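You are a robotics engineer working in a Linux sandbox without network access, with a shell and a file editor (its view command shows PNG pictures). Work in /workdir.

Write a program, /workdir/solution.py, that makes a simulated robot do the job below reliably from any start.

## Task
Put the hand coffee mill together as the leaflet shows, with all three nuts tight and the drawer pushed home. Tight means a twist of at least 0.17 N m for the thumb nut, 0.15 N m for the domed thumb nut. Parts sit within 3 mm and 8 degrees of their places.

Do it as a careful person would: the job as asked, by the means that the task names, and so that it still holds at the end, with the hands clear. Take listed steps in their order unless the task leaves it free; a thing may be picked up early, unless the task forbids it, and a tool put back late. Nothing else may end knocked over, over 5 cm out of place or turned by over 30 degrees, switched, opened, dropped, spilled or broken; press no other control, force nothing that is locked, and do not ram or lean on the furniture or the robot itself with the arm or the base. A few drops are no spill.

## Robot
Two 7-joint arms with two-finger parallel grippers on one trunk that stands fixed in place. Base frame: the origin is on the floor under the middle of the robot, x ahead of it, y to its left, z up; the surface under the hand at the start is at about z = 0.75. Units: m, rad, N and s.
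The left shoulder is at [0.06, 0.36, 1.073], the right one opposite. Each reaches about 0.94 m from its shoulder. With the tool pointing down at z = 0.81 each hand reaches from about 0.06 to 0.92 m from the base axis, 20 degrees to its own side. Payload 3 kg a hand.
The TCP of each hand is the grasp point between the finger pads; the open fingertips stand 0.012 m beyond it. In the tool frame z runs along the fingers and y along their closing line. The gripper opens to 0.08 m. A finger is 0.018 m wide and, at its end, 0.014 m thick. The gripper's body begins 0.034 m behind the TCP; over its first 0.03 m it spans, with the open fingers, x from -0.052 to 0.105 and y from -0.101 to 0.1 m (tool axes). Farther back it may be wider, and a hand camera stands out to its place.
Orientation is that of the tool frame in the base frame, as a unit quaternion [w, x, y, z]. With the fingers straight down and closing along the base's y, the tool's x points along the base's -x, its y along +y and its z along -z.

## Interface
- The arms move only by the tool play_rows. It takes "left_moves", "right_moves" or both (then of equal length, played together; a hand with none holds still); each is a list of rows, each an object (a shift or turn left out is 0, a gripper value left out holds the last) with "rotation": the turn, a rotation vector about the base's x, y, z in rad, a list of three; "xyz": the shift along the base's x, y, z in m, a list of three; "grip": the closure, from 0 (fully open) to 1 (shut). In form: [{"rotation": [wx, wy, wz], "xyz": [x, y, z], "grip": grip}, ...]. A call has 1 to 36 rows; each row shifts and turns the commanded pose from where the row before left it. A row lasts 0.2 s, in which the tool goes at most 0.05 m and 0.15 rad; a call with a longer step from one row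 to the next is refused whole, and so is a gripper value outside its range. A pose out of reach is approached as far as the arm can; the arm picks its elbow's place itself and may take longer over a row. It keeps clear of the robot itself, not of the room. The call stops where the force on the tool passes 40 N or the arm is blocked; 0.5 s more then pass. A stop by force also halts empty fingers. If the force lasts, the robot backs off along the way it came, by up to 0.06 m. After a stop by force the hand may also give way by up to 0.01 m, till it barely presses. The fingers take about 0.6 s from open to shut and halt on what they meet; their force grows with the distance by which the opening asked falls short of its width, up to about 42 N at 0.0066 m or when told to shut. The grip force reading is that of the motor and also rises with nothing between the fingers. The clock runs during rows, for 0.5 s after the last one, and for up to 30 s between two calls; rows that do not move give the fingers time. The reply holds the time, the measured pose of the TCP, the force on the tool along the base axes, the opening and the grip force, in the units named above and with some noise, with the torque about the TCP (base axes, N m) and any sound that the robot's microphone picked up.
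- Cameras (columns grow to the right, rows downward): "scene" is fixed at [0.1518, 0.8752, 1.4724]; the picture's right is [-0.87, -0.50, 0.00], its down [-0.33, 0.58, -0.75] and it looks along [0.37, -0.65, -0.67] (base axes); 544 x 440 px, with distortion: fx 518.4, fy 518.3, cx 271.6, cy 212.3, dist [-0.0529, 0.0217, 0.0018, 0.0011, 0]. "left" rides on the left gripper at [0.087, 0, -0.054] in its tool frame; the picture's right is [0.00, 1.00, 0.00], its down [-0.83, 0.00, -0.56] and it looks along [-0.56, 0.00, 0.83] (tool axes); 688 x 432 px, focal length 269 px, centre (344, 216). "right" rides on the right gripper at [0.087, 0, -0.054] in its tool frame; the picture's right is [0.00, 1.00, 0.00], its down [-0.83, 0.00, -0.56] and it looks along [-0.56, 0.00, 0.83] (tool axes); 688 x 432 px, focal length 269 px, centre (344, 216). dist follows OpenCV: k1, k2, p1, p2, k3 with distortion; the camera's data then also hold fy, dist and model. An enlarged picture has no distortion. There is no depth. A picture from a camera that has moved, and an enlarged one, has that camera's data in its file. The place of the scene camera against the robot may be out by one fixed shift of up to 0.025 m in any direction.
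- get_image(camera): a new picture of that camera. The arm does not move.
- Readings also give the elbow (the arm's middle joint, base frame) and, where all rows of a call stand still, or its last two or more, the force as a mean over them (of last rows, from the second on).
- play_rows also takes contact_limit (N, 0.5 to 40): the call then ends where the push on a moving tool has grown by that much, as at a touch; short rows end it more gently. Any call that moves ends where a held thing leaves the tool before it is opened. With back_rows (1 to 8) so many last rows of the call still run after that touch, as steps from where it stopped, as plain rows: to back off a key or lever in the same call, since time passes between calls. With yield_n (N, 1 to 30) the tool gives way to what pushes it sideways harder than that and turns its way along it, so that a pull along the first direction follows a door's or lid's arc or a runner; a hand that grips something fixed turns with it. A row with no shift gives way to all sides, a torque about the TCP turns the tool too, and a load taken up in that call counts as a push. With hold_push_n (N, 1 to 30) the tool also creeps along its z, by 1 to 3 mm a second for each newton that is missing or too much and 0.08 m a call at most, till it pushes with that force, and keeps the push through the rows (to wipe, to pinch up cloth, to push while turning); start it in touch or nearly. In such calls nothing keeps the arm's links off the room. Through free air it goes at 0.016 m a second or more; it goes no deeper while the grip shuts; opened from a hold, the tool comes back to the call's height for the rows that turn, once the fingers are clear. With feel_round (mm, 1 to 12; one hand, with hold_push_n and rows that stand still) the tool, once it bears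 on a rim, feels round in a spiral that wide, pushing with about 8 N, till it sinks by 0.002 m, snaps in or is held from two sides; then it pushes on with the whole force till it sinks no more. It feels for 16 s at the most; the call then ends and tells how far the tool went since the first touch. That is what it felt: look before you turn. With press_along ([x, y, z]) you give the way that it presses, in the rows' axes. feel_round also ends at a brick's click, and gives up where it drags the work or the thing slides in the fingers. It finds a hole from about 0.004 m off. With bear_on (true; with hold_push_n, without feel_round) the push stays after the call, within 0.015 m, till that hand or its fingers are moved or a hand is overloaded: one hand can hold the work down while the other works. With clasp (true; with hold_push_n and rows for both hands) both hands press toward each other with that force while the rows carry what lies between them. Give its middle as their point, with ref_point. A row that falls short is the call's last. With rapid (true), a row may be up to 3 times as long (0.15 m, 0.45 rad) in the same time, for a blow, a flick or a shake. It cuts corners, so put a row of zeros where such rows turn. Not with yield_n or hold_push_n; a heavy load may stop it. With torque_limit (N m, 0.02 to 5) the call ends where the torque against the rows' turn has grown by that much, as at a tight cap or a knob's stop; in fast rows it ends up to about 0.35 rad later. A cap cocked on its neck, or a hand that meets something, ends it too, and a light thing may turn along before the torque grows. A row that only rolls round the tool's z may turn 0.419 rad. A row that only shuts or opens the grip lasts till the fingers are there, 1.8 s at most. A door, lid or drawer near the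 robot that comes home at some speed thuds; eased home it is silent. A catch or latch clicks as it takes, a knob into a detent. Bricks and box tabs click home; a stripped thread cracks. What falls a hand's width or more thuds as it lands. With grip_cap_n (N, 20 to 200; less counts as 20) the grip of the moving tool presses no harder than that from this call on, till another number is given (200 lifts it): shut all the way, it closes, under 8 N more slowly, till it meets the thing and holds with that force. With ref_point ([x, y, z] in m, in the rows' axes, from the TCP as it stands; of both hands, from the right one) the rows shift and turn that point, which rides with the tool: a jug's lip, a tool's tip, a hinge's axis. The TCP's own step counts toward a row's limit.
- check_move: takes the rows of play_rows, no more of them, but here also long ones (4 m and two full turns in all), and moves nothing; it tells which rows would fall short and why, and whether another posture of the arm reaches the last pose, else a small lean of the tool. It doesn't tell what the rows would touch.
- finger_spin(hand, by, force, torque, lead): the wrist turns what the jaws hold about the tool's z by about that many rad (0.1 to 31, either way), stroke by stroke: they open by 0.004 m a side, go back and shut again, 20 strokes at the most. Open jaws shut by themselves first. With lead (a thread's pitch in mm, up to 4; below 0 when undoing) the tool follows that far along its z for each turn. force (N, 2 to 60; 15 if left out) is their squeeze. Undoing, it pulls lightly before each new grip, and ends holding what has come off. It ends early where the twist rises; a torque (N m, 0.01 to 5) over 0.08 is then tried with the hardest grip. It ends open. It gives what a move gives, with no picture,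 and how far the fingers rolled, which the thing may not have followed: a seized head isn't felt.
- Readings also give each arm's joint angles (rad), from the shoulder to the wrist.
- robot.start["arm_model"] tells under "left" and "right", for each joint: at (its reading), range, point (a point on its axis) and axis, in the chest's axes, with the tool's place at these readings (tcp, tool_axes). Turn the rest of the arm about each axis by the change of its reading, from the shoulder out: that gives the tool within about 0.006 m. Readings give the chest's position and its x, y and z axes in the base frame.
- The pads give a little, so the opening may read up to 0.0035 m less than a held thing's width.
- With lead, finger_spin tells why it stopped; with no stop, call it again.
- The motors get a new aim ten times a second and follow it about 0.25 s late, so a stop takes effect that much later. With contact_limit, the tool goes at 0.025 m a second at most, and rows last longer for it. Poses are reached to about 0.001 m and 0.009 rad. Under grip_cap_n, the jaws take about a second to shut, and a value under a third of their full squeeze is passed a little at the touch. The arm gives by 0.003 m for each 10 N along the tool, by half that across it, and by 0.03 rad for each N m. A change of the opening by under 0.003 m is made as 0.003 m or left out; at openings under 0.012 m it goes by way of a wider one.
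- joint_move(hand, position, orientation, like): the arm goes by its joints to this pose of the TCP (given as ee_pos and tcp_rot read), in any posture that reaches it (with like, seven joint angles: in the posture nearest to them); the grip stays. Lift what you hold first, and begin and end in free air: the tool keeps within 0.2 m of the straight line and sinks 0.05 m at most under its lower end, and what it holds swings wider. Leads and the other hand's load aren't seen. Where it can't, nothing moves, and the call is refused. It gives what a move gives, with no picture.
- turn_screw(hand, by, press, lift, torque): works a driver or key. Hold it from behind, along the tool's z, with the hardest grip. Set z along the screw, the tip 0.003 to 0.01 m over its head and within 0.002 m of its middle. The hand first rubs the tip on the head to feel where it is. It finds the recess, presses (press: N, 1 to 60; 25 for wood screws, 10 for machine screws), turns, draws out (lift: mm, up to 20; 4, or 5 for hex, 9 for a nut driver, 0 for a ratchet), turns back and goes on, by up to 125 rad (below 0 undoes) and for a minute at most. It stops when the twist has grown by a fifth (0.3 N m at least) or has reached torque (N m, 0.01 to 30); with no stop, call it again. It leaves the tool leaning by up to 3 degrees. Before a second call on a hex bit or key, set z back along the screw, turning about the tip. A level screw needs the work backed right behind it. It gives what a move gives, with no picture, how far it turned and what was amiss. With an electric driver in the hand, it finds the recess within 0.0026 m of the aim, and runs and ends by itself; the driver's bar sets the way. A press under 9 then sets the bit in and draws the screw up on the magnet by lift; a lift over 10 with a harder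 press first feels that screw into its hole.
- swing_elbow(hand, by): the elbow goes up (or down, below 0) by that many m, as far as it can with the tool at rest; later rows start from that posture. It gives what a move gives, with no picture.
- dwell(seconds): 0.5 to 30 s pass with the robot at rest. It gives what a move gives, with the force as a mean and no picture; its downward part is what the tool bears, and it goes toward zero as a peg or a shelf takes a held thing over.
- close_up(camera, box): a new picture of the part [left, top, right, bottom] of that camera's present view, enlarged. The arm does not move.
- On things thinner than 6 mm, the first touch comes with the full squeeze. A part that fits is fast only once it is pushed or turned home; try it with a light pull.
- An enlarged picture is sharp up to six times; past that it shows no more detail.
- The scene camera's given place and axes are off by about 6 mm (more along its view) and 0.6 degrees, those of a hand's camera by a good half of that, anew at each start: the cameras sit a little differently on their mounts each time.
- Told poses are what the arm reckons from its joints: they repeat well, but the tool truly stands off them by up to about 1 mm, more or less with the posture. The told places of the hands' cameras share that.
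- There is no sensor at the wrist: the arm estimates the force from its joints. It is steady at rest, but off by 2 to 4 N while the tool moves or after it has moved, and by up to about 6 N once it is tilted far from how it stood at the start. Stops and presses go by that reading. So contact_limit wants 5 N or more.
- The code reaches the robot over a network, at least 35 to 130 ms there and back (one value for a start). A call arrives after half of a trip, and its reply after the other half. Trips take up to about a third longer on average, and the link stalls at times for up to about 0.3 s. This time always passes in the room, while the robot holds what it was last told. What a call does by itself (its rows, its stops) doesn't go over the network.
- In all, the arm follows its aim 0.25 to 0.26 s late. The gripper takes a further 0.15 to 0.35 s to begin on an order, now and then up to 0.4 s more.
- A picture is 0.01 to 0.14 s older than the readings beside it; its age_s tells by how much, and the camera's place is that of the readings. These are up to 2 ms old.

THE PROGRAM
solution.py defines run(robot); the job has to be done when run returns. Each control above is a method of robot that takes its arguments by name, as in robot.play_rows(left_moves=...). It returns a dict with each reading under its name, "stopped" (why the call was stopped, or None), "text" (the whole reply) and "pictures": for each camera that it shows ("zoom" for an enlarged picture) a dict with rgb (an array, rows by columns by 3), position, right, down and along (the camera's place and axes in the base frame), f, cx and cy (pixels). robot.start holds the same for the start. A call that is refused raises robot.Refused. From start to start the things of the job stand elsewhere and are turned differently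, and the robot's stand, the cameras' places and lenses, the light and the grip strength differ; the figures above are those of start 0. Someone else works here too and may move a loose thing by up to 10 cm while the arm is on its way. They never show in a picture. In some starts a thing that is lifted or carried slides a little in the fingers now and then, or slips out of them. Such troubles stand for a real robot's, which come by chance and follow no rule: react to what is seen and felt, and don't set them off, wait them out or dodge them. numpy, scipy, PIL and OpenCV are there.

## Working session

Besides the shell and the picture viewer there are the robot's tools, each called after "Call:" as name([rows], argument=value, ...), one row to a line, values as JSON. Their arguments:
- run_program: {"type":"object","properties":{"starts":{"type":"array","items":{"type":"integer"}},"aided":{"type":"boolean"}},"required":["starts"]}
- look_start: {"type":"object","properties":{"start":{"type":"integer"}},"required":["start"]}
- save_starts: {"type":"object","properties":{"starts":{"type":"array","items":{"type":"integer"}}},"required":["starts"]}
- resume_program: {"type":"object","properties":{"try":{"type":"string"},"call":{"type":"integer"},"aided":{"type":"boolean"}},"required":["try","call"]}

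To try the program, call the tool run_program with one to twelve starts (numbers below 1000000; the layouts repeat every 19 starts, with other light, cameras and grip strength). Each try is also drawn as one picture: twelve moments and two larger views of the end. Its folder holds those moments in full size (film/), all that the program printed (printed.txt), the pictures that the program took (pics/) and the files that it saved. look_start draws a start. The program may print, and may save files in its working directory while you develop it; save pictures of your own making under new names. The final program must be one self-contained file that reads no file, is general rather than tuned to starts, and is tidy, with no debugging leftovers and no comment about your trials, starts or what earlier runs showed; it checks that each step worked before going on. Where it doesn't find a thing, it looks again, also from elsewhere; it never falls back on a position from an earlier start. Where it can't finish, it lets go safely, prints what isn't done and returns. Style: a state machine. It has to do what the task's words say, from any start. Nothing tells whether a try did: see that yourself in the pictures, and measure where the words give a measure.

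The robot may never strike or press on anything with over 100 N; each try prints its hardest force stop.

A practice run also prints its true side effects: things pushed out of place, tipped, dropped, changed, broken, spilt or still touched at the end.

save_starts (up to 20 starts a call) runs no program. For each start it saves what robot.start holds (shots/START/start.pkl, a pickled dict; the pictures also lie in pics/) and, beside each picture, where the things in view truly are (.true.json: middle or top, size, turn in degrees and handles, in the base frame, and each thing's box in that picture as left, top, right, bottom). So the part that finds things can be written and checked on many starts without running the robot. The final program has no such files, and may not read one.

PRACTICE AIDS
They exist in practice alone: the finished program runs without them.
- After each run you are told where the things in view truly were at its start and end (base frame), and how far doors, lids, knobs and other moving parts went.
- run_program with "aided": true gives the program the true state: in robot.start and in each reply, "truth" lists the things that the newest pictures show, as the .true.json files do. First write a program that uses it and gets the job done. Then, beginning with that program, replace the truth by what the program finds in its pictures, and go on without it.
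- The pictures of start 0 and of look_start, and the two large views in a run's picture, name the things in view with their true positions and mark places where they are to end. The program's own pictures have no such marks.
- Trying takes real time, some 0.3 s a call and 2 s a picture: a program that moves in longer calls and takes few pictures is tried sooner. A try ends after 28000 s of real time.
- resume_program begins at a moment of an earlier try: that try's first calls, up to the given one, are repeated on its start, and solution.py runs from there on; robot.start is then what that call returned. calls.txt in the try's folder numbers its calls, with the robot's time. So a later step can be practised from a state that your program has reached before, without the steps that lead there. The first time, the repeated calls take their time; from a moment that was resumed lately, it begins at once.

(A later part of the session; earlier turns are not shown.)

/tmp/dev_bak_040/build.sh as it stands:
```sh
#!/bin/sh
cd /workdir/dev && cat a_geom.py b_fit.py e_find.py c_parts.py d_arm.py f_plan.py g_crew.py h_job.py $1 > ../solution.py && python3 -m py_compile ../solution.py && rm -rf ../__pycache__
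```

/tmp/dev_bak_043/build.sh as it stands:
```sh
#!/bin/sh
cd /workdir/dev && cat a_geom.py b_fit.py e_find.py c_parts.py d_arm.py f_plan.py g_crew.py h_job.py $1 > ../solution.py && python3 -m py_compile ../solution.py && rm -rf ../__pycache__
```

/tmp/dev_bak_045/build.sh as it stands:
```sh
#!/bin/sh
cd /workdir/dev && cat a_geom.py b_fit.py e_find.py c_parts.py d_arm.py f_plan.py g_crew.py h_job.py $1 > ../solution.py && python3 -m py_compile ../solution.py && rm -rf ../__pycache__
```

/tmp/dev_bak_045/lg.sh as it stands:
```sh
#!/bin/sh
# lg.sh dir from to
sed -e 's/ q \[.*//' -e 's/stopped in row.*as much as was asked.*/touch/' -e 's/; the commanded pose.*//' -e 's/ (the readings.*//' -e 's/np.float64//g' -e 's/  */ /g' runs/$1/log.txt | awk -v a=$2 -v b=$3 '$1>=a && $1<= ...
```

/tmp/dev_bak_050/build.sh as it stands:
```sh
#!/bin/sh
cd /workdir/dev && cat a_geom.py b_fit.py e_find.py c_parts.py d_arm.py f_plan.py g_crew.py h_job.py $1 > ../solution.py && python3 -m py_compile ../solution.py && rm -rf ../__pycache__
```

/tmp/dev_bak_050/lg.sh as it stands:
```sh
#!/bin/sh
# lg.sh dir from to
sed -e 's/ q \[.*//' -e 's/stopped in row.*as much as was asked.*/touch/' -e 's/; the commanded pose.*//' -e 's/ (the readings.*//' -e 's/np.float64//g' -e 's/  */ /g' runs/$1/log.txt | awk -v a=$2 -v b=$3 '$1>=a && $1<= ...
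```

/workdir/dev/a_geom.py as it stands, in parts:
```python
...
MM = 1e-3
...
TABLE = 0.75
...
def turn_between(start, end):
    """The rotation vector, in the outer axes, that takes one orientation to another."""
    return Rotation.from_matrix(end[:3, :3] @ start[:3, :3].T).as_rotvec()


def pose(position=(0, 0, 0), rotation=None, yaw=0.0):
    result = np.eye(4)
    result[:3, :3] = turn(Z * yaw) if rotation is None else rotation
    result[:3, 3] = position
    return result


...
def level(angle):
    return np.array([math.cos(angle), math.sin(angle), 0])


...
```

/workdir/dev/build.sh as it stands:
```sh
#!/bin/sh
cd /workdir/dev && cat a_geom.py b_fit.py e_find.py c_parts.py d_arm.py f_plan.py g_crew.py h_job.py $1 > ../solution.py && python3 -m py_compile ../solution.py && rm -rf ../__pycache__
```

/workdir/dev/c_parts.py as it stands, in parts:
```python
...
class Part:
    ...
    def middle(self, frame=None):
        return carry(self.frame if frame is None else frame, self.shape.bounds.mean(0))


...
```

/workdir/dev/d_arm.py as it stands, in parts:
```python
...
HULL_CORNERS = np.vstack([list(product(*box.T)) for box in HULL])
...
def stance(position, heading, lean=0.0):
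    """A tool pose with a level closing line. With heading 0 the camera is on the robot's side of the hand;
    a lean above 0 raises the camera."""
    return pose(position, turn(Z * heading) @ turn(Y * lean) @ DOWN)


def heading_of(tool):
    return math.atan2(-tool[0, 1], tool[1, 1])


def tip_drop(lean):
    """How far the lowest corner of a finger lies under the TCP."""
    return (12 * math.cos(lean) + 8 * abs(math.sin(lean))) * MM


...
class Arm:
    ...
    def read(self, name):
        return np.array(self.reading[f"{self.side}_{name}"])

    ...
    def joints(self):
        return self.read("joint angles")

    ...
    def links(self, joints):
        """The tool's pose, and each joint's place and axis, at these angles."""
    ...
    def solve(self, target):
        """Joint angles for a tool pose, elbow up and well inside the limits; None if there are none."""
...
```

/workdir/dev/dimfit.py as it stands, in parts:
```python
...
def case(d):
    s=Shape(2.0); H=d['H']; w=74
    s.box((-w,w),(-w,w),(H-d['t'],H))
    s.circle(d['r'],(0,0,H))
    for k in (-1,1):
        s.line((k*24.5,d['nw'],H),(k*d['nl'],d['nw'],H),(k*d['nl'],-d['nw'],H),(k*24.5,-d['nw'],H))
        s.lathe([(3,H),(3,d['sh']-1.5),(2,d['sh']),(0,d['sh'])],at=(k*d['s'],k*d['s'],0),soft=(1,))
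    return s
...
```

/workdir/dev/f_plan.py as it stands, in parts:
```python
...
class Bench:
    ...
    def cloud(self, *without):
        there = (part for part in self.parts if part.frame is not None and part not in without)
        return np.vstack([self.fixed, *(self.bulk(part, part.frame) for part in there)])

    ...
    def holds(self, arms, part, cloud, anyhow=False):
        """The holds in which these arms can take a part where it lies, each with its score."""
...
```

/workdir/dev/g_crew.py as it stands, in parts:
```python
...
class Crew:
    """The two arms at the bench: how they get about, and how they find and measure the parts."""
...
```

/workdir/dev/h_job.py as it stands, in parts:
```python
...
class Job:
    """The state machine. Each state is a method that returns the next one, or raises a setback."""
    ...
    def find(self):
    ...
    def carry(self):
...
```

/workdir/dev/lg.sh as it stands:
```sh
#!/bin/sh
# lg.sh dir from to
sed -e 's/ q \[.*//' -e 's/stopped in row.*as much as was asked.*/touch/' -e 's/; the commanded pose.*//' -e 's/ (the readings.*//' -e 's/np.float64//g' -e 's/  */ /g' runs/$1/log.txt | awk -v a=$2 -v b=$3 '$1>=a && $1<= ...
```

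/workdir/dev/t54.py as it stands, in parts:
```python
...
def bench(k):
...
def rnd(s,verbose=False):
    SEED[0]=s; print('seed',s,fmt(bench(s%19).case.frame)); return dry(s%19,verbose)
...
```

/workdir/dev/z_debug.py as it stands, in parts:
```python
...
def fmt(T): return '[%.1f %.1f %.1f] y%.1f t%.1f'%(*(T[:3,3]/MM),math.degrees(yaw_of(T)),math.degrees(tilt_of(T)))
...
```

```bash
cd /workdir && cat dev/e_find.py; sed -n 60,400p dev/a_geom.py; sleep 500
```

```text
# --------------------------------------------------------------------------- searching pictures

CELL = 2 * MM               # the grain of a bird's-eye map
TILE = 24                   # cells that share one template
WAYS = 8                    # edge directions that are told apart


class Rest:
    """One way in which a shape can lie on a level surface, and how it then looks from each side."""

    def __init__(self, shape, up, symmetry):
        self.shape, self.up = shape, up
        tipped = Rotation.align_vectors([Z], [up])[0].as_matrix()
        cloud = shape.cloud @ tipped.T
        low, high = cloud.min(0), cloud.max(0)
        self.frame = pose(-np.array([*(low + high)[:2] / 2, low[2]]), tipped)
        self.radius = np.linalg.norm(carry(self.frame, shape.cloud)[:, :2], axis=1).max()
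        period = 2 * math.pi / (symmetry if abs(up[2]) > 0.99 else 1)
        count = math.ceil(period * self.radius / (3.5 * CELL))
        self.yaws = np.arange(count) * period / count
        self.height = np.median(carry(self.frame, shape.points)[:, 2])
        self._looks = {}

    def look(self, slant, side):
        """Some of the edge points, with their directions, as seen at this slant from this side."""
        key = (min(round(slant / 0.25), 4), round(side / (math.pi / 8)) % 16)
        if key not in self._looks:
            eye = turn(Z * key[1] * math.pi / 8) @ turn(Y * max(0.25 * key[0], 0.05)) @ Z * 0.45
            points, tangents = self.shape.edges(carry(inverse(self.frame), eye))
            some = np.linspace(0, len(points) - 1, 56).astype(int)
            self._looks[key] = carry(self.frame, points[some]), tangents[some] @ self.frame[:3, :3].T
        return self._looks[key]


def ranked(findings):
    """Findings that begin with their scores, the best first."""
    return sorted(findings, key=lambda finding: -finding[0])


def thinned(ups, symmetry, angle):
    """Those directions in a shape's axes that differ by an angle from all before them, given its symmetry."""
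    spins, kept = np.array([turn(Z * k * 2 * math.pi / symmetry) for k in range(symmetry)]), []
    for up in ups:
        if all((spins @ up @ other).max() < math.cos(angle) for other in kept):
            kept.append(up)
    return kept


def stable_ups(shape):
    """The directions, in the shape's axes, that point up when it lies at rest; the lowest ways to lie come first."""
    faces, middle = ConvexHull(shape.cloud).equations, shape.cloud.mean(0)
    heights = -(faces[:, :3] @ middle + faces[:, 3])
    return [-faces[i, :3] for i in np.argsort(heights)
            if (faces[:, :3] @ (middle + faces[i, :3] * heights[i]) + faces[:, 3]).max() < 0.02 * MM]


def edge_layers(image, shown):
    """For each direction, a map that tells where the edges in the shown part of an image run that way."""
    dx, dy = (cv2.Sobel(image, -1, *order, scale=1 / 8) for order in ((0, 1), (1, 0)))
    xx, xy, yy = (dx * dx).sum(2), (dx * dy).sum(2), (dy * dy).sum(2)
    strength = shown * (xx + yy) / (xx + yy + 0.012 ** 2)
    ways = map(level, np.arange(WAYS) * math.pi / WAYS)
    shares = ((s * s * xx - 2 * s * c * xy + c * c * yy) / (xx + yy + 1e-12) for c, s, _ in ways)
    return np.array([strength * share ** 5 for share in shares], np.float32)


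def widened(layers, radii):
    return np.mean([[cv2.dilate(layer, np.ones((2 * radius + 1,) * 2)) for layer in layers] for radius in radii], 0)


def plan_layers(view, height, corner, size):
    """The edge layers of a bird's-eye map of the plane at a height."""
    xs, ys = (corner[i] + CELL * np.arange(size[i]) for i in (0, 1))
    pixels = view.project(np.stack([*np.meshgrid(xs, ys, indexing="ij"), np.full(size, height)], -1))
    image = view.sample(pixels, int(np.clip(math.log2(CELL * view.f / (view.camera[2, 3] - height)), 0, 3)))
    shown = view.inside(pixels) & (cv2.remap(view.unexplained, pixels.astype(np.float32), None, cv2.INTER_NEAREST) > 0)
    return widened(edge_layers(image, shown), (0, 1, 1))


def edge_map(view, *plane):
    """The layers of the edges that have come since an earlier view, if there is one, with tangles played down."""
    layers = plan_layers(view, *plane)
    if view.earlier:
        layers = np.maximum(layers - plan_layers(view.earlier, *plane), 0)
    return (100 * (layers - 0.8 * layers.mean(0))).astype(np.int8)


def scan(views, rest, area):
    """The likeliest poses, with their scores, of a shape that lies in this way on an area (low, high) of the table."""
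    height, pad = TABLE + rest.height, int(rest.radius / CELL) + 50
    tiles = np.ceil((area[1] - area[0]) / (TILE * CELL)).astype(int)
    corner, spins = area[0] - pad * CELL, np.array([turn(Z * yaw) for yaw in rest.yaws])
    maps = [edge_map(view, height, corner, tuple(tiles * TILE + 2 * pad)) for view in views]
    maps = [np.lib.stride_tricks.sliding_window_view(edges, (TILE, TILE), (1, 2)) for edges in maps]

    def likeness(eye, windows, middle):
        """How well one view bears the shape out, for each of its turns and each cell of a tile."""
        sight = eye - middle
        slant, side = math.acos(unit(sight)[2]), math.atan2(sight[1], sight[0])
        looks = np.array([rest.look(slant, side - yaw) for yaw in rest.yaws]) @ spins.transpose(0, 2, 1)[:, None]
        rays = np.stack([looks[:, 0], looks[:, 0] + looks[:, 1] * MM]) - sight
        spots = eye[:2] + rays[..., :2] * (height - eye[2]) / rays[..., 2:]
        run = spots[1] - spots[0]
        way = np.round(np.arctan2(run[..., 1], run[..., 0]) * WAYS / math.pi).astype(int) % WAYS
        cells = np.clip(np.round((spots[0] - corner) / CELL - TILE / 2), 0, np.array(windows.shape[1:3]) - 1).astype(int)
        return windows[way, cells[..., 0], cells[..., 1]].sum(1, dtype=np.int16).clip(0) / (100 * way.shape[1])

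    found = []
    for tile in np.ndindex(*tiles):
        middle = np.array([*area[0] + (np.array(tile) + 0.5) * TILE * CELL, TABLE])
        scores = sum(likeness(view.camera[:3, 3], windows, middle) ** 2 for view, windows in zip(views, maps)
                     if view.inside(view.project(middle + Z * rest.height), -20))
        if np.any(scores):
            k, *cell = np.unravel_index(scores.argmax(), scores.shape)
            place = middle + np.array([*(np.array(cell) - TILE / 2) * CELL, 0])
            found.append((math.sqrt(scores[k].max()), pose(place, spins[k]) @ rest.frame))
    return ranked(found)[:14]


class Sieve:
    """A search for a shape in any pose at all: of many random poses, the better ones are kept and bettered."""

    ROUNDS = ((1, 2500, 8), (0.6, 700, 16), (0.35, 200, 30), (0.15, 60, 40))    # slack, poses kept, tries for each

    def __init__(self, shape, views, perches):
        """perches(places) tells how high over the table the shape may lie at each of some places."""
        self.shape, self.views, self.perches = shape, views, perches
        self.random = np.random.default_rng(0)
        self.middle = shape.bounds.mean(0)
        self.hull = shape.cloud[ConvexHull(shape.cloud).vertices] - self.middle
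        self.radius = np.linalg.norm(self.hull, axis=1).max()

    def floors(self, rotations):
        return TABLE - (rotations[:, 2] @ self.hull.T).min(1)

    def new_edges(self, view, scale):
        """The edge layers of a view at a scale, less those of an earlier view if there is one."""
        images = (view.reduced(0), view.unexplained)
        layers = edge_layers(*(cv2.resize(one, None, fx=scale, fy=scale, interpolation=cv2.INTER_AREA) for one in images))
        return np.maximum(layers - widened(self.new_edges(view.earlier, scale), (1,)), 0) if view.earlier else layers

    def map(self, view, place, slack):
        """A scale, and a view's edge layers at it, widened by a slack at a place and with tangles played down."""
        pixel = np.linalg.norm(view.camera[:3, 3] - place) / view.f
        scale = min(pixel / np.clip(slack / 2, 0.4 * MM, 1.5 * MM), 1)
        cells = round(slack * scale / pixel)
        layers = widened(self.new_edges(view, scale), range((cells + 1) // 3, cells + 1))
        return scale, np.pad(layers - 0.6 * layers.mean(0), ((0, 0), (1, 1), (1, 1)))

    def rate(self, maps, rotations, places):
        """How well the views bear out each of many poses."""
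        total = 0
        for view, (scale, layers) in zip(self.views, maps):
            axes = (rotations.transpose(0, 2, 1) @ view.camera[:3, :3]).astype(np.float32)
            middles = carry(inverse(view.camera), places)[:, None].astype(np.float32)
            sides = ((axes * middles).sum(2) @ SIDES.T).argmin(1)
            points, tangents = np.moveaxis(self.shape.looks[sides] @ axes[:, None], 1, 0)
            spots = (points + middles)[..., :2] / (points + middles)[..., 2:]
            run = tangents[..., :2] - spots * tangents[..., 2:]
            way = np.round(np.arctan2(run[..., 0], run[..., 1]) * WAYS / math.pi).astype(int) % WAYS
            cells = ((spots * view.f + view.centre + 0.5) * scale + 1).clip(0, np.array(layers.shape[:0:-1]) - 1)
            total += layers[way, cells[..., 1].astype(int), cells[..., 0].astype(int)].mean(1).clip(0) ** 2
        return total

    def sift(self, centre, reach, count):
        """The likeliest, with their scores, of so many poses whose middles lie within a reach of a centre."""
        rotations = Rotation.random(count, self.random).as_matrix()
        places = centre[:2] + self.random.uniform(-reach, reach, (count, 2))
        places = np.column_stack([places, self.floors(rotations) + self.perches(places)])
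        for share, keep, tries in self.ROUNDS:
            slack = share * min(3 * MM + 0.075 * self.radius, reach / 3)
            maps = [self.map(view, centre, slack) for view in self.views]
            scores = np.hstack([self.rate(maps, *lot) for lot in zip(*(np.array_split(one, 1 + len(one) // 3000)
                                                                       for one in (rotations, places)))])
            rotations, places, scores = (column[np.argsort(-scores)[:keep]] for column in (rotations, places, scores))
            for _ in range(tries):
                steps = self.random.normal(size=(keep, 6)) * self.random.uniform(0.1, 1, (keep, 1)) * slack
                turned = Rotation.from_rotvec(steps[:, 3:] * 1.6 / self.radius).as_matrix() @ rotations
                moved = places + steps[:, :3] * (1, 1, 0.5)
                moved[:, 2] = self.floors(turned) + np.maximum(moved[:, 2] - self.floors(rotations), 0)
                rated = self.rate(maps, turned, moved)
                better = rated > scores
                rotations[better], places[better], scores[better] = turned[better], moved[better], rated[better]
        return ranked((math.sqrt(score), pose(place - rotation @ self.middle, rotation))
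                      for score, rotation, place in zip(scores, rotations, places))


def relief(views):
    """Points on whatever stands above the table, from pictures taken a little apart at one height."""
    def local_mean(values):
        return cv2.blur(values, (5, 5))

    lead = views[0]
    images = [view.reduced(0) / cv2.GaussianBlur(view.reduced(0) + 0.02, (0, 0), 5) for view in views]
    images = [image * view.unmasked[..., None] for view, image in zip(views, images)]
    power = local_mean(((images[0] - local_mean(images[0])) ** 2).sum(2)) + 1e-3
    lens = np.array([[lead.f, 0, lead.centre[0]], [0, lead.f, lead.centre[1]], [0, 0, 1]])
    rays, eye = lead.camera[:3, :3] @ np.linalg.inv(lens), lead.camera[:3, 3]
    drops = 1 / np.arange(1 / (eye[2] - TABLE + 0.03), 1 / (eye[2] - TABLE - 0.28), 0.035)

    def warped(view, image, drop):
        warp = lens @ view.camera[:3, :3].T @ (rays - np.outer(eye - view.camera[:3, 3], rays[2]) / drop)
        return cv2.warpPerspective(image, warp, power.shape[::-1], flags=cv2.WARP_INVERSE_MAP | cv2.INTER_LINEAR)

    costs = np.zeros((len(drops), *power.shape), np.uint8)
    for layer, drop in zip(costs, drops):
        misfit = sum((warped(view, image, drop) - images[0]) ** 2 for view, image in zip(views[1:], images[1:]))
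        layer[:] = np.minimum(60 * local_mean(cv2.transform(misfit, np.ones((1, 3)))) / power, 255)
    open_below = cv2.erode(np.min([warped(view, view.unmasked, eye[2] - TABLE) for view in views], 0), np.ones((5, 5)))
    best, least = costs.argmin(0), costs.min(0)
    for near in range(-4, 5):
        np.put_along_axis(costs, np.clip(best + near, 0, len(drops) - 1)[None], 255, 0)
    sure = (costs.min(0) > 2.0 * least + 6) & (least < 60) & (open_below > 0)
    best = cv2.filterSpeckles(np.where(sure, best, -9).astype(np.int16), -9, 50, 1)[0]
    rows, columns = np.nonzero(best >= 0)
    pixels = np.stack([columns, rows, np.ones(len(rows))], 1)
    nearness, flat = 1 / drops[best[rows, columns]], 1 / (eye[2] - TABLE)
    bias = np.zeros(3)
    for band in (0.1, 0.06, 0.04, 0.03):
        table = np.abs(nearness - flat - pixels @ bias) < band
        bias = np.linalg.lstsq(pixels[table], nearness[table] - flat, rcond=None)[0]
    ways = pixels @ rays.T
    points = eye - ways / (ways[:, 2] * (nearness - pixels @ bias))[:, None]
    return points[points[:, 2] > TABLE + 0.011]


def skyline(points):
    """A cloud over the tops and down the sides of whatever the points lie on."""
    gap, low, size = 6 * MM, np.array([0.1, -0.7]), (170, 280)
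    cells = np.round((points[:, :2] - low) / gap).astype(int)
    within = ((cells >= 0) & (cells < size)).all(1)
    tops, counts = np.zeros(size, np.float32), np.zeros(size)
    np.maximum.at(tops, tuple(cells[within].T), points[within, 2] - TABLE)
    np.add.at(counts, tuple(cells[within].T), 1)
    tops = cv2.morphologyEx(tops * (counts > 5), cv2.MORPH_CLOSE, np.ones((7, 7)))
    count, islands = cv2.connectedComponents(cv2.dilate((tops > 0).astype(np.uint8), np.ones((3, 3))))
    cores = cv2.erode(tops, np.ones((3, 3))) > 0
    tops[np.bincount(islands[cores], minlength=count)[islands] == 0] = 0
    summits = (tops > 0.07) & (tops > cv2.dilate(tops, np.ones((11, 11))) - 0.015)
    tops[summits] += 0.035              # a clear top, such as a bottle's neck, does not show in the pictures
    feet, cloud = cv2.erode(tops, np.ones((3, 3))), []
    for under in np.arange(0, 0.34, 2 * gap):
        cells = np.argwhere((tops > 0) & (tops - under >= feet))
        cloud.append(np.column_stack([low + gap * cells, TABLE + tops[tuple(cells.T)] - under]))
    return np.vstack(cloud)
    return shifted(frame, Z * (z - frame[2, 3]))


def pivoted(frame, point, vector):
    """The frame turned about a point."""
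    return pose(point, turn(vector)) @ shifted(frame, -point)


def apart(one, other):
    return np.linalg.norm(one[:3, 3] - other[:3, 3])


def yaw_of(frame):
    return math.atan2(frame[1, 0], frame[0, 0])


def tilt_of(frame):
    return math.acos(np.clip(frame[2, 2], -1, 1))


def wrap(angle, period=2 * math.pi):
    return (angle + period / 2) % period - period / 2


def level(angle):
    return np.array([math.cos(angle), math.sin(angle), 0])


def unit(vector):
    return vector / np.maximum(np.linalg.norm(vector, axis=-1, keepdims=True), 1e-12)


# --------------------------------------------------------------------------- shapes

SIDES = np.array([turn(Z * 2.4 * k) @ turn(Y * math.acos(1 - (k + 0.5) / 100)) @ Z for k in range(200)])   # all round


class Shape:
    """A rigid thing made of turned and box-shaped solids, with the edges that a camera sees of it.

    Measures are given in mm and kept in m.
    """

    def __init__(self, spacing=1.0):
        self.spacing = spacing * MM
        self.points, self.tangents = np.zeros((0, 3)), np.zeros((0, 3))
        self.lathes, self.boxes = [], []

    def _add(self, points, tangents):
        self.points = np.vstack([self.points, points])
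        self.tangents = np.vstack([self.tangents, np.broadcast_to(tangents, points.shape)])
        return self

    def _shares(self, length, least=2):
        count = max(least, int(length / self.spacing))
        return (np.arange(count) + 0.5) / count

    def _ring(self, radius, height):
        angle = 2 * math.pi * self._shares(2 * math.pi * radius, 12)
        out = np.stack([np.cos(angle), np.sin(angle), 0 * angle], 1)
        return out * radius + Z * height, np.cross(Z, out)

    def line(self, *corners):
        for a, b in zip(np.array(corners[:-1]) * MM, np.array(corners[1:]) * MM):
            self._add(a + np.outer(self._shares(np.linalg.norm(b - a)), b - a), unit(b - a))
        return self

    def circle(self, radius, at):
        points, tangents = self._ring(radius * MM, 0)
        return self._add(points + np.array(at) * MM, tangents)

    def box(self, xs, ys, zs, edges=True):
        self.boxes.append(np.sort([xs, ys, zs]).T * MM)
        if edges:
            for z in zs:
                self.line(*[(xs[i], ys[j], z) for i, j in ((0, 0), (0, 1), (1, 1), (1, 0), (0, 0))])
            for x in xs:
                for y in ys:
                    self.line((x, y, zs[0]), (x, y, zs[1]))
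        return self

    def lathe(self, profile, at=(0, 0, 0), rotation=None, soft=()):
        """A turned solid from its (radius, height) corners; the soft ones show only in outline."""
        frame = pose(np.array(at) * MM, rotation)
        profile = np.array(profile) * MM
        self.lathes.append((frame, profile, soft))
        for i, (radius, height) in enumerate(profile):
            closes = i == len(profile) - 1 and np.allclose(profile[0], profile[-1])
            if radius > 0 and i not in soft and not closes:
                points, tangents = self._ring(radius, height)
                self._add(carry(frame, points), tangents @ frame[:3, :3].T)
        return self

    def _outlines(self, eye):
        """Where the sight lines from the eye graze the turned solids."""
        for frame, profile, soft in self.lathes:
            e = carry(inverse(frame), eye)
            far, bearing = max(math.hypot(e[0], e[1]), 1e-9), math.atan2(e[1], e[0])
            rise, flare = np.diff(profile[:, 1]), np.diff(profile[:, 0])
            for (r, z), dr, dz in zip(profile, flare, rise):
                cosine = (r + dr / dz * (e[2] - z)) / far if abs(dz) > 0.4 * MM else 2
                for angle in (bearing + s * math.acos(cosine) for s in (-1, 1) if abs(cosine) < 1):
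                    along = level(angle) * dr + Z * dz
                    points = level(angle) * r + Z * z + np.outer(self._shares(math.hypot(dr, dz), 1), along)
                    yield carry(frame, points), np.tile(frame[:3, :3] @ unit(along), (len(points), 1))
            for i in soft:
                points, tangents = self._ring(*profile[i])
                out, sight = np.cross(tangents, Z), e - points
                before, after = (((out * rise[k] - Z * flare[k]) * sight).sum(1) for k in (i - 1, i))
                grazed = before * after < 0
                yield carry(frame, points[grazed]), tangents[grazed] @ frame[:3, :3].T

    @cached_property
    def cloud(self):
        """Points all over the surface, for keeping clear of it."""
        gap, patches = 3 * max(self.spacing, 1.6 * MM), []
        for low, high in self.boxes:
            ticks = [np.linspace(a, b, 2 + int((b - a) / gap)) for a, b in zip(low, high)]
            grid = np.stack(np.meshgrid(*ticks), -1).reshape(-1, 3)
            patches.append(grid[((grid == low) | (grid == high)).any(1)])
        for frame, profile, _ in self.lathes:
            for a, b in zip(profile[:-1], profile[1:]):
                for radius, height in np.linspace(a, b, 2 + int(np.linalg.norm(b - a) / gap))[1:]:
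                    angle = np.linspace(0, 2 * math.pi, 6 + int(2 * math.pi * radius / gap), endpoint=False)
                    ring = np.stack([radius * np.cos(angle), radius * np.sin(angle), height + 0 * angle], 1)
                    patches.append(carry(frame, ring))
        return np.vstack(patches)

    @cached_property
    def creases(self):
        """Points along the edges of its boxes, even those that are too faint for fitting."""
        return np.vstack([np.zeros((0, 3)), *(Shape(1.5).box(*box.T / MM).points for box in self.boxes)])

    @cached_property
    def bounds(self):
        return np.array([self.cloud.min(0), self.cloud.max(0)])

    @cached_property
    def looks(self):
        """For each of the sides, some of the edge points seen from there, about its middle, and their directions."""
        middle = self.bounds.mean(0)
        looks = (np.array(self.edges(middle + 0.35 * side)) - [[middle], [0 * X]] for side in SIDES)
        return np.array([look[:, np.linspace(0, look.shape[1] - 1, 64).astype(int)] for look in looks], np.float32)

    def hides(self, points, eye):
        """Which of the points this shape hides from the eye."""
        middle, radius = self.bounds.mean(0), np.linalg.norm(np.ptp(self.bounds, axis=0)) / 2
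        hidden = np.linalg.norm(np.cross(unit(eye - points), middle - eye), axis=1) < radius
        if hidden.any():
            hidden[hidden] = self._blocks(points[hidden], eye)
        return hidden

    def _blocks(self, points, eye):
        skin = 0.6 * MM
        ways = unit(eye - points)
        reach = np.linalg.norm(eye - points, axis=1)
        hidden = np.zeros(len(points), bool)
        with np.errstate(divide="ignore", invalid="ignore"):
            for low, high in self.boxes:
                a, b = (low + 0.05 * MM - points) / ways, (high - 0.05 * MM - points) / ways
                enter, leave = np.minimum(a, b).max(1), np.maximum(a, b).min(1)
                hidden |= (leave > np.maximum(enter, skin)) & (enter < reach)
            for frame, profile, _ in self.lathes:
                o, d = carry(inverse(frame), points), ways @ frame[:3, :3]
                oo, od, dd = ((u[:, :2] * v[:, :2]).sum(1) for u, v in ((o, o), (o, d), (d, d)))
                for (r0, z0), (r1, z1) in zip(profile[:-1], profile[1:]):
                    if abs(z1 - z0) < 1e-6:
                        t = (z0 - o[:, 2]) / d[:, 2]
                        r = np.sqrt(oo + 2 * t * od + t * t * dd)
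                        hidden |= (t > skin) & (t < reach) & ((r - r0) * (r - r1) < 0)
                        continue
                    slope = (r1 - r0) / (z1 - z0)
                    r, dr = r0 + slope * (o[:, 2] - z0), slope * d[:, 2]
                    a, b, c = dd - dr * dr, od - r * dr, oo - r * r
                    root = np.sqrt(b * b - a * c)
                    for t in ((-b - root) / a, (-b + root) / a):
                        z = o[:, 2] + t * d[:, 2]
                        hidden |= (t > skin) & (t < reach) & ((z - z0) * (z - z1) < 0)
        return hidden

    def edges(self, eye):
        """The edge points that are seen from the eye, with their directions."""
        found = [(self.points, self.tangents), *self._outlines(eye)]
        points, tangents = (np.vstack(column) for column in zip(*found))
        seen = ~self.hides(points, eye)
        return points[seen], tangents[seen]
```

```bash
cd /workdir && sleep 560; cat /tmp/r0.txt /tmp/r1.txt | grep -c "^=="
```

```text
78
```

```bash
cd /workdir && sleep 420; cat > /tmp/rs.py <<'EOF'
import sys,re
for f in sys.argv[1:]:
    for blk in open(f).read().split('seed ')[1:]:
        L=blk.strip().split('\n'); near=L[-1][L[-1].find('{'):] if '{' in L[-1] else ''
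        bad=[k for k in re.findall(r"\(('[^)]*')\): (-?\d+)",near) if int(k[1])<-1 or k[0].startswith("'arm") and int(k[1])<5]
        if 'put together' not in blk or '   in ' in blk or bad: print('seed',L[0][:40],bad); [print('    ',l[:150]) for l in L[1:-1]]
EOF
python3 /tmp/rs.py /tmp/r0.txt /tmp/r1.txt; cat /tmp/r0.txt /tmp/r1.txt | grep -c "^=="
```

```text
seed 8 [545.2 190.9 750.0] yaw 103.9 tilt 0.0 []
         case : left case [545.2 190.9 750.0] yaw 103.9 -> [545.2 190.9 750.0] yaw 148.9
        in SHOVE ['shove'] [545.2 190.9 983.2] yaw 103.9 tilt 128.43 [ 0.5  0.4  0.1  1.8 -0.6  1.7 -0.6]
     first thumb nut: no hand could take it as it lay
     first thumb nut: 'int' object has no attribute 'camera'
     Not done: first thumb nut, second thumb nut, collar, crank, domed nut, drawer.
seed 14 [608.0 228.3 750.0] yaw 129.6 tilt 0. []
         case : left case [608.0 228.3 750.0] yaw 129.6 -> [608.0 228.3 750.0] yaw 144.6
        in SHOVE ['shove'] [527.0 214.6 910.5] yaw -120.0 tilt 180.00 [-0.   0.1  0.3  2.4 -0.1  0.6  1.4]
     second thumb nut: no hand could take it as it lay
     second thumb nut: 'int' object has no attribute 'project'
     Not done: second thumb nut, collar, crank, domed nut, drawer.
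seed 58 [679.2 316.9 750.0] yaw -70.1 tilt 0. []
         case : left case [679.2 316.9 750.0] yaw -70.1 -> [709.2 286.9 750.0] yaw -55.1
        in SHOVE ['shove'] [790.1 272.5 910.5] yaw 42.9 tilt 180.00 [-0.2  0.8  0.5  1.3 -0.4  1.1 -2.1]
     second thumb nut: no hand could take it as it lay
     second thumb nut: 'int' object has no attribute 'project'
     Not done: second thumb nut, collar, crank, domed nut, drawer.
seed 68 [648.8 240.1 750.0] yaw -121.1 tilt 0 []
         case : left case [648.8 240.1 750.0] yaw -121.1 -> [618.8 210.1 750.0] yaw -151.1
        in SHOVE ['shove'] [618.8 210.1 983.2] yaw 58.9 tilt 128.43 [ 0.2  0.2  0.3  2.1 -1.1  1.1 -0.9]
     first thumb nut: no hand could take it as it lay
     first thumb nut: 'int' object has no attribute 'camera'
     Not done: first thumb nut, second thumb nut, collar, crank, domed nut, drawer.
seed 76 [614.5 312.0 750.0] yaw 79.5 tilt 0.0 []
         case : left case [614.5 312.0 750.0] yaw 79.5 -> [614.5 282.0 750.0] yaw -10.5
         ring burr : left ring burr [490.8 350.1 750.0] yaw 71.6 -> [440.0 480.0 750.0] yaw 71.6
        in SHOVE ['shove'] [682.2 328.6 910.5] yaw 85.7 tilt 180.00 [ 0.3  0.4 -0.3  1.9  0.2  0.8 -1.7]
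     second thumb nut: no hand could take it as it lay
     second thumb nut: 'int' object has no attribute 'camera'
     Not done: second thumb nut, collar, crank, domed nut, drawer.
seed 78 [681.8 189.9 750.0] yaw 121.4 tilt 0. [("'arm', 'domed nut', 'TIGHTEN', 'left'", '-13'), ("'arm', 'domed nut', 'TIGHTEN', 'right'", '-1')]
         case : left case [681.8 189.9 750.0] yaw 121.4 -> [681.8 189.9 750.0] yaw -163.6
         drawer : left drawer [590.8 -85.7 750.0] yaw -43.3 -> [457.2 -12.8 750.0] yaw -73.3
     The mill is put together.
seed 15 [731.7 232.8 750.0] yaw 78.8 tilt 0.0 []
         case : left case [731.7 232.8 750.0] yaw 78.8 -> [731.7 262.8 750.0] yaw -26.2
        in SHOVE ['shove'] [731.7 262.8 983.2] yaw 33.8 tilt 128.43 [ 0.2  0.3 -0.   2.  -1.4  0.6 -1.2]
     first thumb nut: no hand could take it as it lay
     first thumb nut: 'int' object has no attribute 'project'
     Not done: first thumb nut, second thumb nut, collar, crank, domed nut, drawer.
seed 33 [674.9 382.4 750.0] yaw -88.5 tilt 0. []
         case : left case [674.9 382.4 750.0] yaw -88.5 -> [674.9 382.4 750.0] yaw -133.5
        in SHOVE ['shove'] [677.1 300.3 910.5] yaw -85.7 tilt 180.00 [ 0.5  0.5 -0.4  1.9  0.3  0.8  1.6]
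     second thumb nut: no hand could take it as it lay
     second thumb nut: 'int' object has no attribute 'project'
     Not done: second thumb nut, collar, crank, domed nut, drawer.
seed 45 [469.6 333.1 750.0] yaw 106.6 tilt 0. []
         case : left case [469.6 333.1 750.0] yaw 106.6 -> [469.6 333.1 750.0] yaw 16.6
        in SHOVE ['shove'] [469.6 333.1 983.2] yaw -163.4 tilt 128.43 [-0.2  0.3  0.2  2.   0.2  1.8  0.2]
     first thumb nut: no hand could take it as it lay
     first thumb nut: 'int' object has no attribute 'project'
     Not done: first thumb nut, second thumb nut, collar, crank, domed nut, drawer.
80
```

```bash
cd /workdir && cat > dev/t56.py <<'EOF'
import sys; sys.argv=sys.argv[:1]
exec(open('/workdir/dev/t54.py').read())
sh=lambda p:min(np.linalg.norm(p[:2]-(.06,y)) for y in(.36,-.36))
print(sorted([(round(sh(p.middle()),3),p.name[:6],k) for k in range(19) for p in _bench(k).parts if p.known])[-8:])
for s in (8,14,58,68,76,15,33,45):
    SEED[0]=s; B=bench(s%19); p=max(B.nuts,key=lambda p:sh(p.middle())); m=p.middle()
    print(s,m.round(3),'reach %.3f'%sh(m),'gap %.3f'%cKDTree(B.fixed[:,:2]).query(m[:2])[0],'holds',len(list(B.holds(B.arms,p,B.cloud(p),True))),'free',len(list(B.holds(B.arms,p,B.fixed[:1],True))))
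p=B.nuts[0]
for x in np.arange(.82,1.0,.02):
    p.frame=pose((x,.0,TABLE)); H=list(B.holds(B.arms,p,B.fixed[:1]*0,True)); print(round(x,2),round(sh(p.middle()),3),len(H),sorted({round(math.atan2((p.frame@h.grip)[2,0],-(p.frame@h.grip)[2,2]),2) for h,_ in H}))
EOF
OMP_NUM_THREADS=1 python3 dev/t56.py
```

```text
[(np.float64(0.792), 'crank', 1), (np.float64(0.795), 'second', 3), (np.float64(0.796), 'drawer', 15), (np.float64(0.811), 'domed ', 13), (np.float64(0.812), 'crank', 11), (np.float64(0.823), 'crank', 18), (np.float64(0.842), 'drawer', 2), (np.float64(0.868), 'second', 8)]
8 [0.862 0.124 0.759] reach 0.836 gap 0.046 holds 0 free 57
14 [0.928 0.073 0.759] reach 0.914 gap 0.077 holds 0 free 0
58 [0.912 0.005 0.759] reach 0.923 gap 0.095 holds 0 free 0
68 [0.869 0.03  0.759] reach 0.874 gap 0.045 holds 0 free 7
76 [0.875 0.083 0.759] reach 0.861 gap 0.037 holds 0 free 18
15 [0.928 0.046 0.759] reach 0.923 gap 0.134 holds 0 free 0
33 [0.928 0.086 0.759] reach 0.910 gap 0.064 holds 0 free 0
45 [0.878 0.005 0.759] reach 0.892 gap 0.129 holds 0 free 0
0.82 0.841 98 [-0.45, -0.3, 0.3, 0.55, 0.8, 0.9]
0.84 0.859 36 [-0.45, 0.55, 0.8, 0.9]
0.86 0.877 0 []
0.88 0.896 0 []
0.9 0.914 0 []
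0.92 0.932 0 []
0.94 0.951 0 []
0.96 0.969 0 []
0.98 0.988 0 []
1.0 1.007 0 []
```

```bash
cd /workdir && cat > dev/t57.py <<'EOF'
__name__='x'; exec(open('/workdir/dev/mock.py').read())
B=bench(0); a=B.left; print(a.limits.round(2),a.pivots.round(3))
from scipy.optimize import least_squares
for lean in(0,.3,.55,.7,.8,.9,1.0,1.1):
    row=[]
    for r in np.arange(.76,.93,.005):
        u=level(-.4); t=stance((*(a.pivots[0]+u*r)[:2],TABLE+.0065+tip_drop(lean)),-.4+math.pi,lean)
        j=a.solve(t)
        if j is not None: best=(r,j); 
        f=lambda q:np.r_[(a.links(q)[0]-t)[:3,3],.3*turn_between(a.links(q)[0],t),1e-4*q[2]]
        s=least_squares(f,best[1],bounds=(a.limits[:,0]-1e-9-[0,0,0,0,0,0,3],a.limits[:,1]+[0,0,0,0,0,0,3]))
        if np.linalg.norm(s.fun)<3e-4: far=(r,s.x)
    print(lean,'solve %.3f'%best[0],best[1].round(2),'true %.3f'%far[0],far[1].round(2),'hull %.0f'%((carry(t,HULL_CORNERS)[:,2].min()-TABLE)/MM))
EOF
OMP_NUM_THREADS=1 python3 dev/t57.py; sh dev/lg.sh 057_start160 0 3000 170 | grep -A14 "move.*second" | head -40
```

```text
[[-2.86  2.86]
 [-1.73  1.73]
 [-2.86  2.86]
 [ 0.1   3.04]
 [-2.86  2.86]
 [-0.58  3.12]
 [-3.65  2.08]] [[ 6.000e-02  3.600e-01  1.073e+00]
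 [ 6.000e-02  3.600e-01  1.073e+00]
 [-7.500e-02  3.470e-01  1.358e+00]
 [-1.000e-03  3.530e-01  1.394e+00]
 [ 3.860e-01  3.830e-01  1.330e+00]
 [ 3.860e-01  3.830e-01  1.330e+00]
 [ 4.730e-01  3.900e-01  1.222e+00]]
0 solve 0.795 [ 0.4   1.32  0.    0.72  0.    1.11 -3.14] true 0.800 [ 0.4   1.41  0.    0.55  0.    1.19 -3.14] hull 52
0.3 solve 0.845 [ 0.4   1.34  0.    0.75  0.    0.74 -3.14] true 0.850 [ 0.4   1.41  0.    0.63  0.    0.8  -3.14] hull 46
0.55 solve 0.875 [ 0.4   1.41  0.    0.74  0.    0.44 -3.14] true 0.880 [ 0.4   1.48  0.    0.61  0.    0.51 -3.14] hull 32
0.7 solve 0.885 [ 0.4   1.46  0.    0.73  0.    0.26 -3.14] true 0.890 [ 0.4   1.53  0.    0.59  0.    0.32 -3.14] hull 22
0.8 solve 0.885 [ 0.4   1.46  0.    0.78  0.    0.1  -3.14] true 0.890 [ 0.4   1.51  0.    0.68  0.    0.15 -3.14] hull 15
0.9 solve 0.885 [ 0.4   1.5   0.    0.77  0.   -0.03 -3.14] true 0.890 [ 0.4   1.55  0.    0.67 -0.    0.02 -3.14] hull 7
1.0 solve 0.880 [ 0.4   1.52  0.    0.8   0.   -0.17 -3.14] true 0.890 [ 0.4   1.66  0.    0.53  0.   -0.04 -3.15] hull 0
1.1 solve 0.865 [ 0.4   1.5   0.    0.9  -0.   -0.36 -3.14] true 0.880 [ 0.4   1.63  0.    0.66 -0.   -0.24 -3.14] hull -7
 471.0 c304 move left second thumb nut at [867.5 41.5 749.4] y0.0 t0.0 h-2.9>0.7 lean 0.80>0.80 fit cpu 18.3
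 471.0 c304 GRASP second thumb nut
 500.3 c307 call swing_elbow 0.9s None 
 500.3 c308 fit d076 match second met 0.77 d [-0.1 2. -0.4] [-0. 0. 0.] [867.4 43.5 749.1] y0.0 t0.0
 502.6 c310 feel short -0.6 F [0.3, 0.8, -0.8] side [-1. -0. -0.6]
 506.3 c314 grip 23.9 41.4
 507.3 c316 fit d077 match second met 0.74 d [0.2 0.8 0.3] [-0.1 0.3 0. ] [866.7 44.2 769.1] y0.0 t0.5
 507.3 c316 CARRY second thumb nut
 519.0 c318 SEAT second thumb nut
 519.0 c319 fit d078 match second met 0.75 d [ 0.9 0.9 -0.6] [ 0.5 -0.2 -0. ] rel [-59.7 -58.4 108.5] y-0.1 t0.5
 519.0 c320 fit d079 sight_case case met 0.85 d [ 0.8 -1.6 0.9] [-0. 0. 0.4] [630.5 274.9 749.7] y-155.2 t0.0
 522.7 c324 feel short 0.3 F [-0.8, 0.5, 3.1] side [-0.1 0.5 0.3]
 523.8 c325 grip 33.8 0.1
 525.5 c327 CHECK second thumb nut
 525.5 c328 fit d080 sight_case case met 0.93 d [-0.1 0. 0.1] [0. 0. 0.1] [630.4 274.9 749.9] y-155.1 t0.0
```

```bash
cd /workdir && cat > dev/t58.py <<'EOF'
import sys; sys.argv=sys.argv[:1]
exec(open('/workdir/dev/t54.py').read())
_t=Crew.travel
def tr(c,a,g,*x): print('  travel',a.side,fmt(g),'h%.2f'%heading_of(g)); _t(c,a,g,*x); print('     q',a.joints.round(2))
Crew.travel=tr
_s=Job.stop_crank
def sc(j): r=_s(j); print('STOP',r,j.bench.caution,fmt(j.bench.case.frame)); return r
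Job.stop_crank=sc
rnd(78,True)
EOF
OMP_NUM_THREADS=1 python3 dev/t58.py | sed -n '/TIGHTEN domed/,/PLAN/p' | cut -c1-150 | awk '/NEAR/{n++; if(n%3==0)print; next}{print}' | head -50
```

```text
  578 TIGHTEN domed nut [ 0.3  0.4 -0.   1.8  0.   0.9 -2.9]
  travel left [350.0 550.0 1150.0] yaw 180.0 tilt 180.00 h-0.00
     q [-0.34 -0.69 -0.19  2.49 -0.12  1.33 -0.46]
  travel right [600.3 56.0 1001.8] yaw -121.3 tilt 134.16 h1.02
     q [ 0.33  0.34  0.42  2.03  1.21  0.12 -1.51]
STOP (4.16556792159432, -1.6455961518803681, 0.8975979010256552) 1 [681.8 189.9 750.0] yaw -163.6 tilt 0.00
  travel left [681.8 189.9 972.4] yaw 85.7 tilt 180.00 h-1.65
NEAR ('arm', 'domed nut', 'TIGHTEN', 'left') 3 [681.8 189.9 972.4] yaw 85.7 tilt 180.00 3
     q [ 0.18  0.39  0.1   1.8  -0.05  0.96 -1.35]
NEAR ('arm', 'domed nut', 'TIGHTEN', 'left') -13 [681.8 189.9 927.4] yaw 85.7 tilt 180.00 -13
NEAR ('arm', 'domed nut', 'TIGHTEN', 'left') -13 [681.8 189.9 927.4] yaw 51.4 tilt 180.00 -13
NEAR ('arm', 'domed nut', 'TIGHTEN', 'left') -13 [681.8 189.9 927.4] yaw 51.4 tilt 180.00 -13
NEAR ('arm', 'domed nut', 'TIGHTEN', 'right') -1 [630.1 105.1 946.0] yaw -121.3 tilt 134.16 -1
NEAR ('things', 'domed nut', 'TIGHTEN', 'left') 0 [681.8 189.9 922.4] yaw 68.6 tilt 180.00 159
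NEAR ('things', 'domed nut', 'TIGHTEN', 'left') 0 [681.8 189.9 922.4] yaw 85.7 tilt 180.00 141
  775 PLAN domed nut [ 0.2  0.4  0.1  1.8 -0.   1.  -1.3]
```

```bash
cd /workdir && sh dev/build.sh && wc solution.py && awk 'length>120{print FILENAME":"FNR": "length}' dev/[a-h]_*.py && python3 - <<'EOF'
import ast,re,collections
src=open('solution.py').read(); T=ast.parse(src)
uses=collections.Counter()
for n in ast.walk(T):
    if isinstance(n,ast.Name) and isinstance(n.ctx,ast.Load): uses[n.id]+=1
    if isinstance(n,ast.Attribute) and isinstance(n.ctx,ast.Load): uses[n.attr]+=1
defs=set()
for n in ast.walk(T):
    if isinstance(n,(ast.FunctionDef,ast.ClassDef)): defs.add(n.name)
    if isinstance(n,ast.Name) and isinstance(n.ctx,ast.Store): defs.add(n.id)
    if isinstance(n,ast.Attribute) and isinstance(n.ctx,ast.Store): defs.add(n.attr)
    if isinstance(n,ast.alias): defs.add(n.asname or n.name)
print('unused',sorted(d for d in defs if not uses[d]))
for f in ast.walk(T):
    if isinstance(f,ast.FunctionDef):
        L={n.id for n in ast.walk(f) if isinstance(n,ast.Name) and isinstance(n.ctx,ast.Load)}
        S={n.id for n in ast.walk(f) if isinstance(n,ast.Name) and isinstance(n.ctx,ast.Store)}|{a.arg for a in f.args.args}
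        u=S-L-{'_','self'}
        if u: print(f.name,u)
print('no docstring:',[f.name for f in ast.walk(T) if isinstance(f,(ast.FunctionDef,ast.ClassDef)) and not ast.get_docstring(f) and f.end_lineno-f.lineno>5])
EOF
python3 -m pyflakes solution.py 2>&1 | head -3; awk 'length>120' dev/[a-h]_*.py
```

```text
  2864  18485 148443 solution.py
dev/d_arm.py:182: 130
dev/d_arm.py:304: 125
dev/d_arm.py:310: 121
dev/e_find.py:107: 121
dev/e_find.py:141: 122
dev/f_plan.py:176: 121
dev/f_plan.py:276: 124
dev/f_plan.py:408: 122
dev/f_plan.py:427: 123
dev/f_plan.py:439: 122
dev/f_plan.py:442: 121
dev/f_plan.py:454: 129
dev/f_plan.py:612: 121
dev/f_plan.py:630: 121
dev/g_crew.py:418: 126
dev/h_job.py:106: 125
dev/h_job.py:154: 122
unused ['_', '__init__', 'check', 'find', 'measure', 'plan', 'push', 'recover', 'set_down', 'tighten']
no docstring: ['hopper_shape', 'State', 'box', '_blocks', '__init__', '__init__', '_search', '__init__', '__init__', 'call', 'follow', '__init__', '__init__', 'run', 'plan', 'find', 'measure', 'grasp', 'carry', 'seat', 'check', 'set_down', 'shove', 'tighten', 'push', 'recover', 'leave', 'fit']
python3.13: No module named pyflakes
        return math.acos(np.clip(unit(np.cross(wrist - shoulder, Z)) @ unit(np.cross(wrist - shoulder, elbow - shoulder)), -1, 1))
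        self.call("play_rows", **{f"{self.side}_moves": [{}, {}]}, hold_push_n=TOUCH, feel_round=3, press_along=way.tolist())
        legs = (np.linspace(a, b, math.ceil(np.abs(b - a).sum() / 0.06) + 1)[1:] for a, b in zip(postures, postures[1:]))
        cells = np.clip(np.round((spots[0] - corner) / CELL - TILE / 2), 0, np.array(windows.shape[1:3]) - 1).astype(int)
        layers = edge_layers(*(cv2.resize(one, None, fx=scale, fy=scale, interpolation=cv2.INTER_AREA) for one in images))
        """Forgets the low fixed things that seem to hem a part in: the skyline is coarse, and fingers feel their way."""
            if tool[2, 2] > -0.1 or hold.part is self.crank and abs(wrap(yaw_of(entry) - self.kept_side)) < KNOB_ROOM + 0.1:
                                                     or move.fitting and not self.landing(move.hold, other.cloud, {})[0])]
            start = next((one for one in starts if gap_to_boxes(carry(inverse(one), own), finger_boxes(0)) > 4 * MM), None)
        if (lowest(part.shape, part.frame) < TABLE + 5 * MM and gap_to_boxes(ahead, self.case.shape.bounds[None]) > 5 * MM
            yield from self.strokes(self.case, np.vstack([self.bulk(one, one.frame) for one in mill]), self.cloud(*mill),
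        for way in sorted(map(level, np.arange(16) * math.pi / 8), key=lambda way: -way @ wish - np.ptp(own @ np.cross(Z, way))):
        start, end = (hold.part.middle(tool @ inverse(hold.grip)) * (1, 1, 0) - centre for tool in (hold.arm.tool, goal))
                if track and arm.comfortable(track[-1]) and all(arm.forearm_room(joints, cloud) > 0 for joints in track):
            views.append(self.look_from(arm, (one for one in tools if self.bench.ease(arm, [one], SPAN, self.bench.cloud()))))
            self.move = None if self.moves[part] > 8 or bench.roomy(part.frame, 1 / self.moves[part]) else bench.relocation()
        if not part.known or apart(part.frame, before) > 5 * MM or np.linalg.norm(turn_between(part.frame, before)) > 0.2:
```

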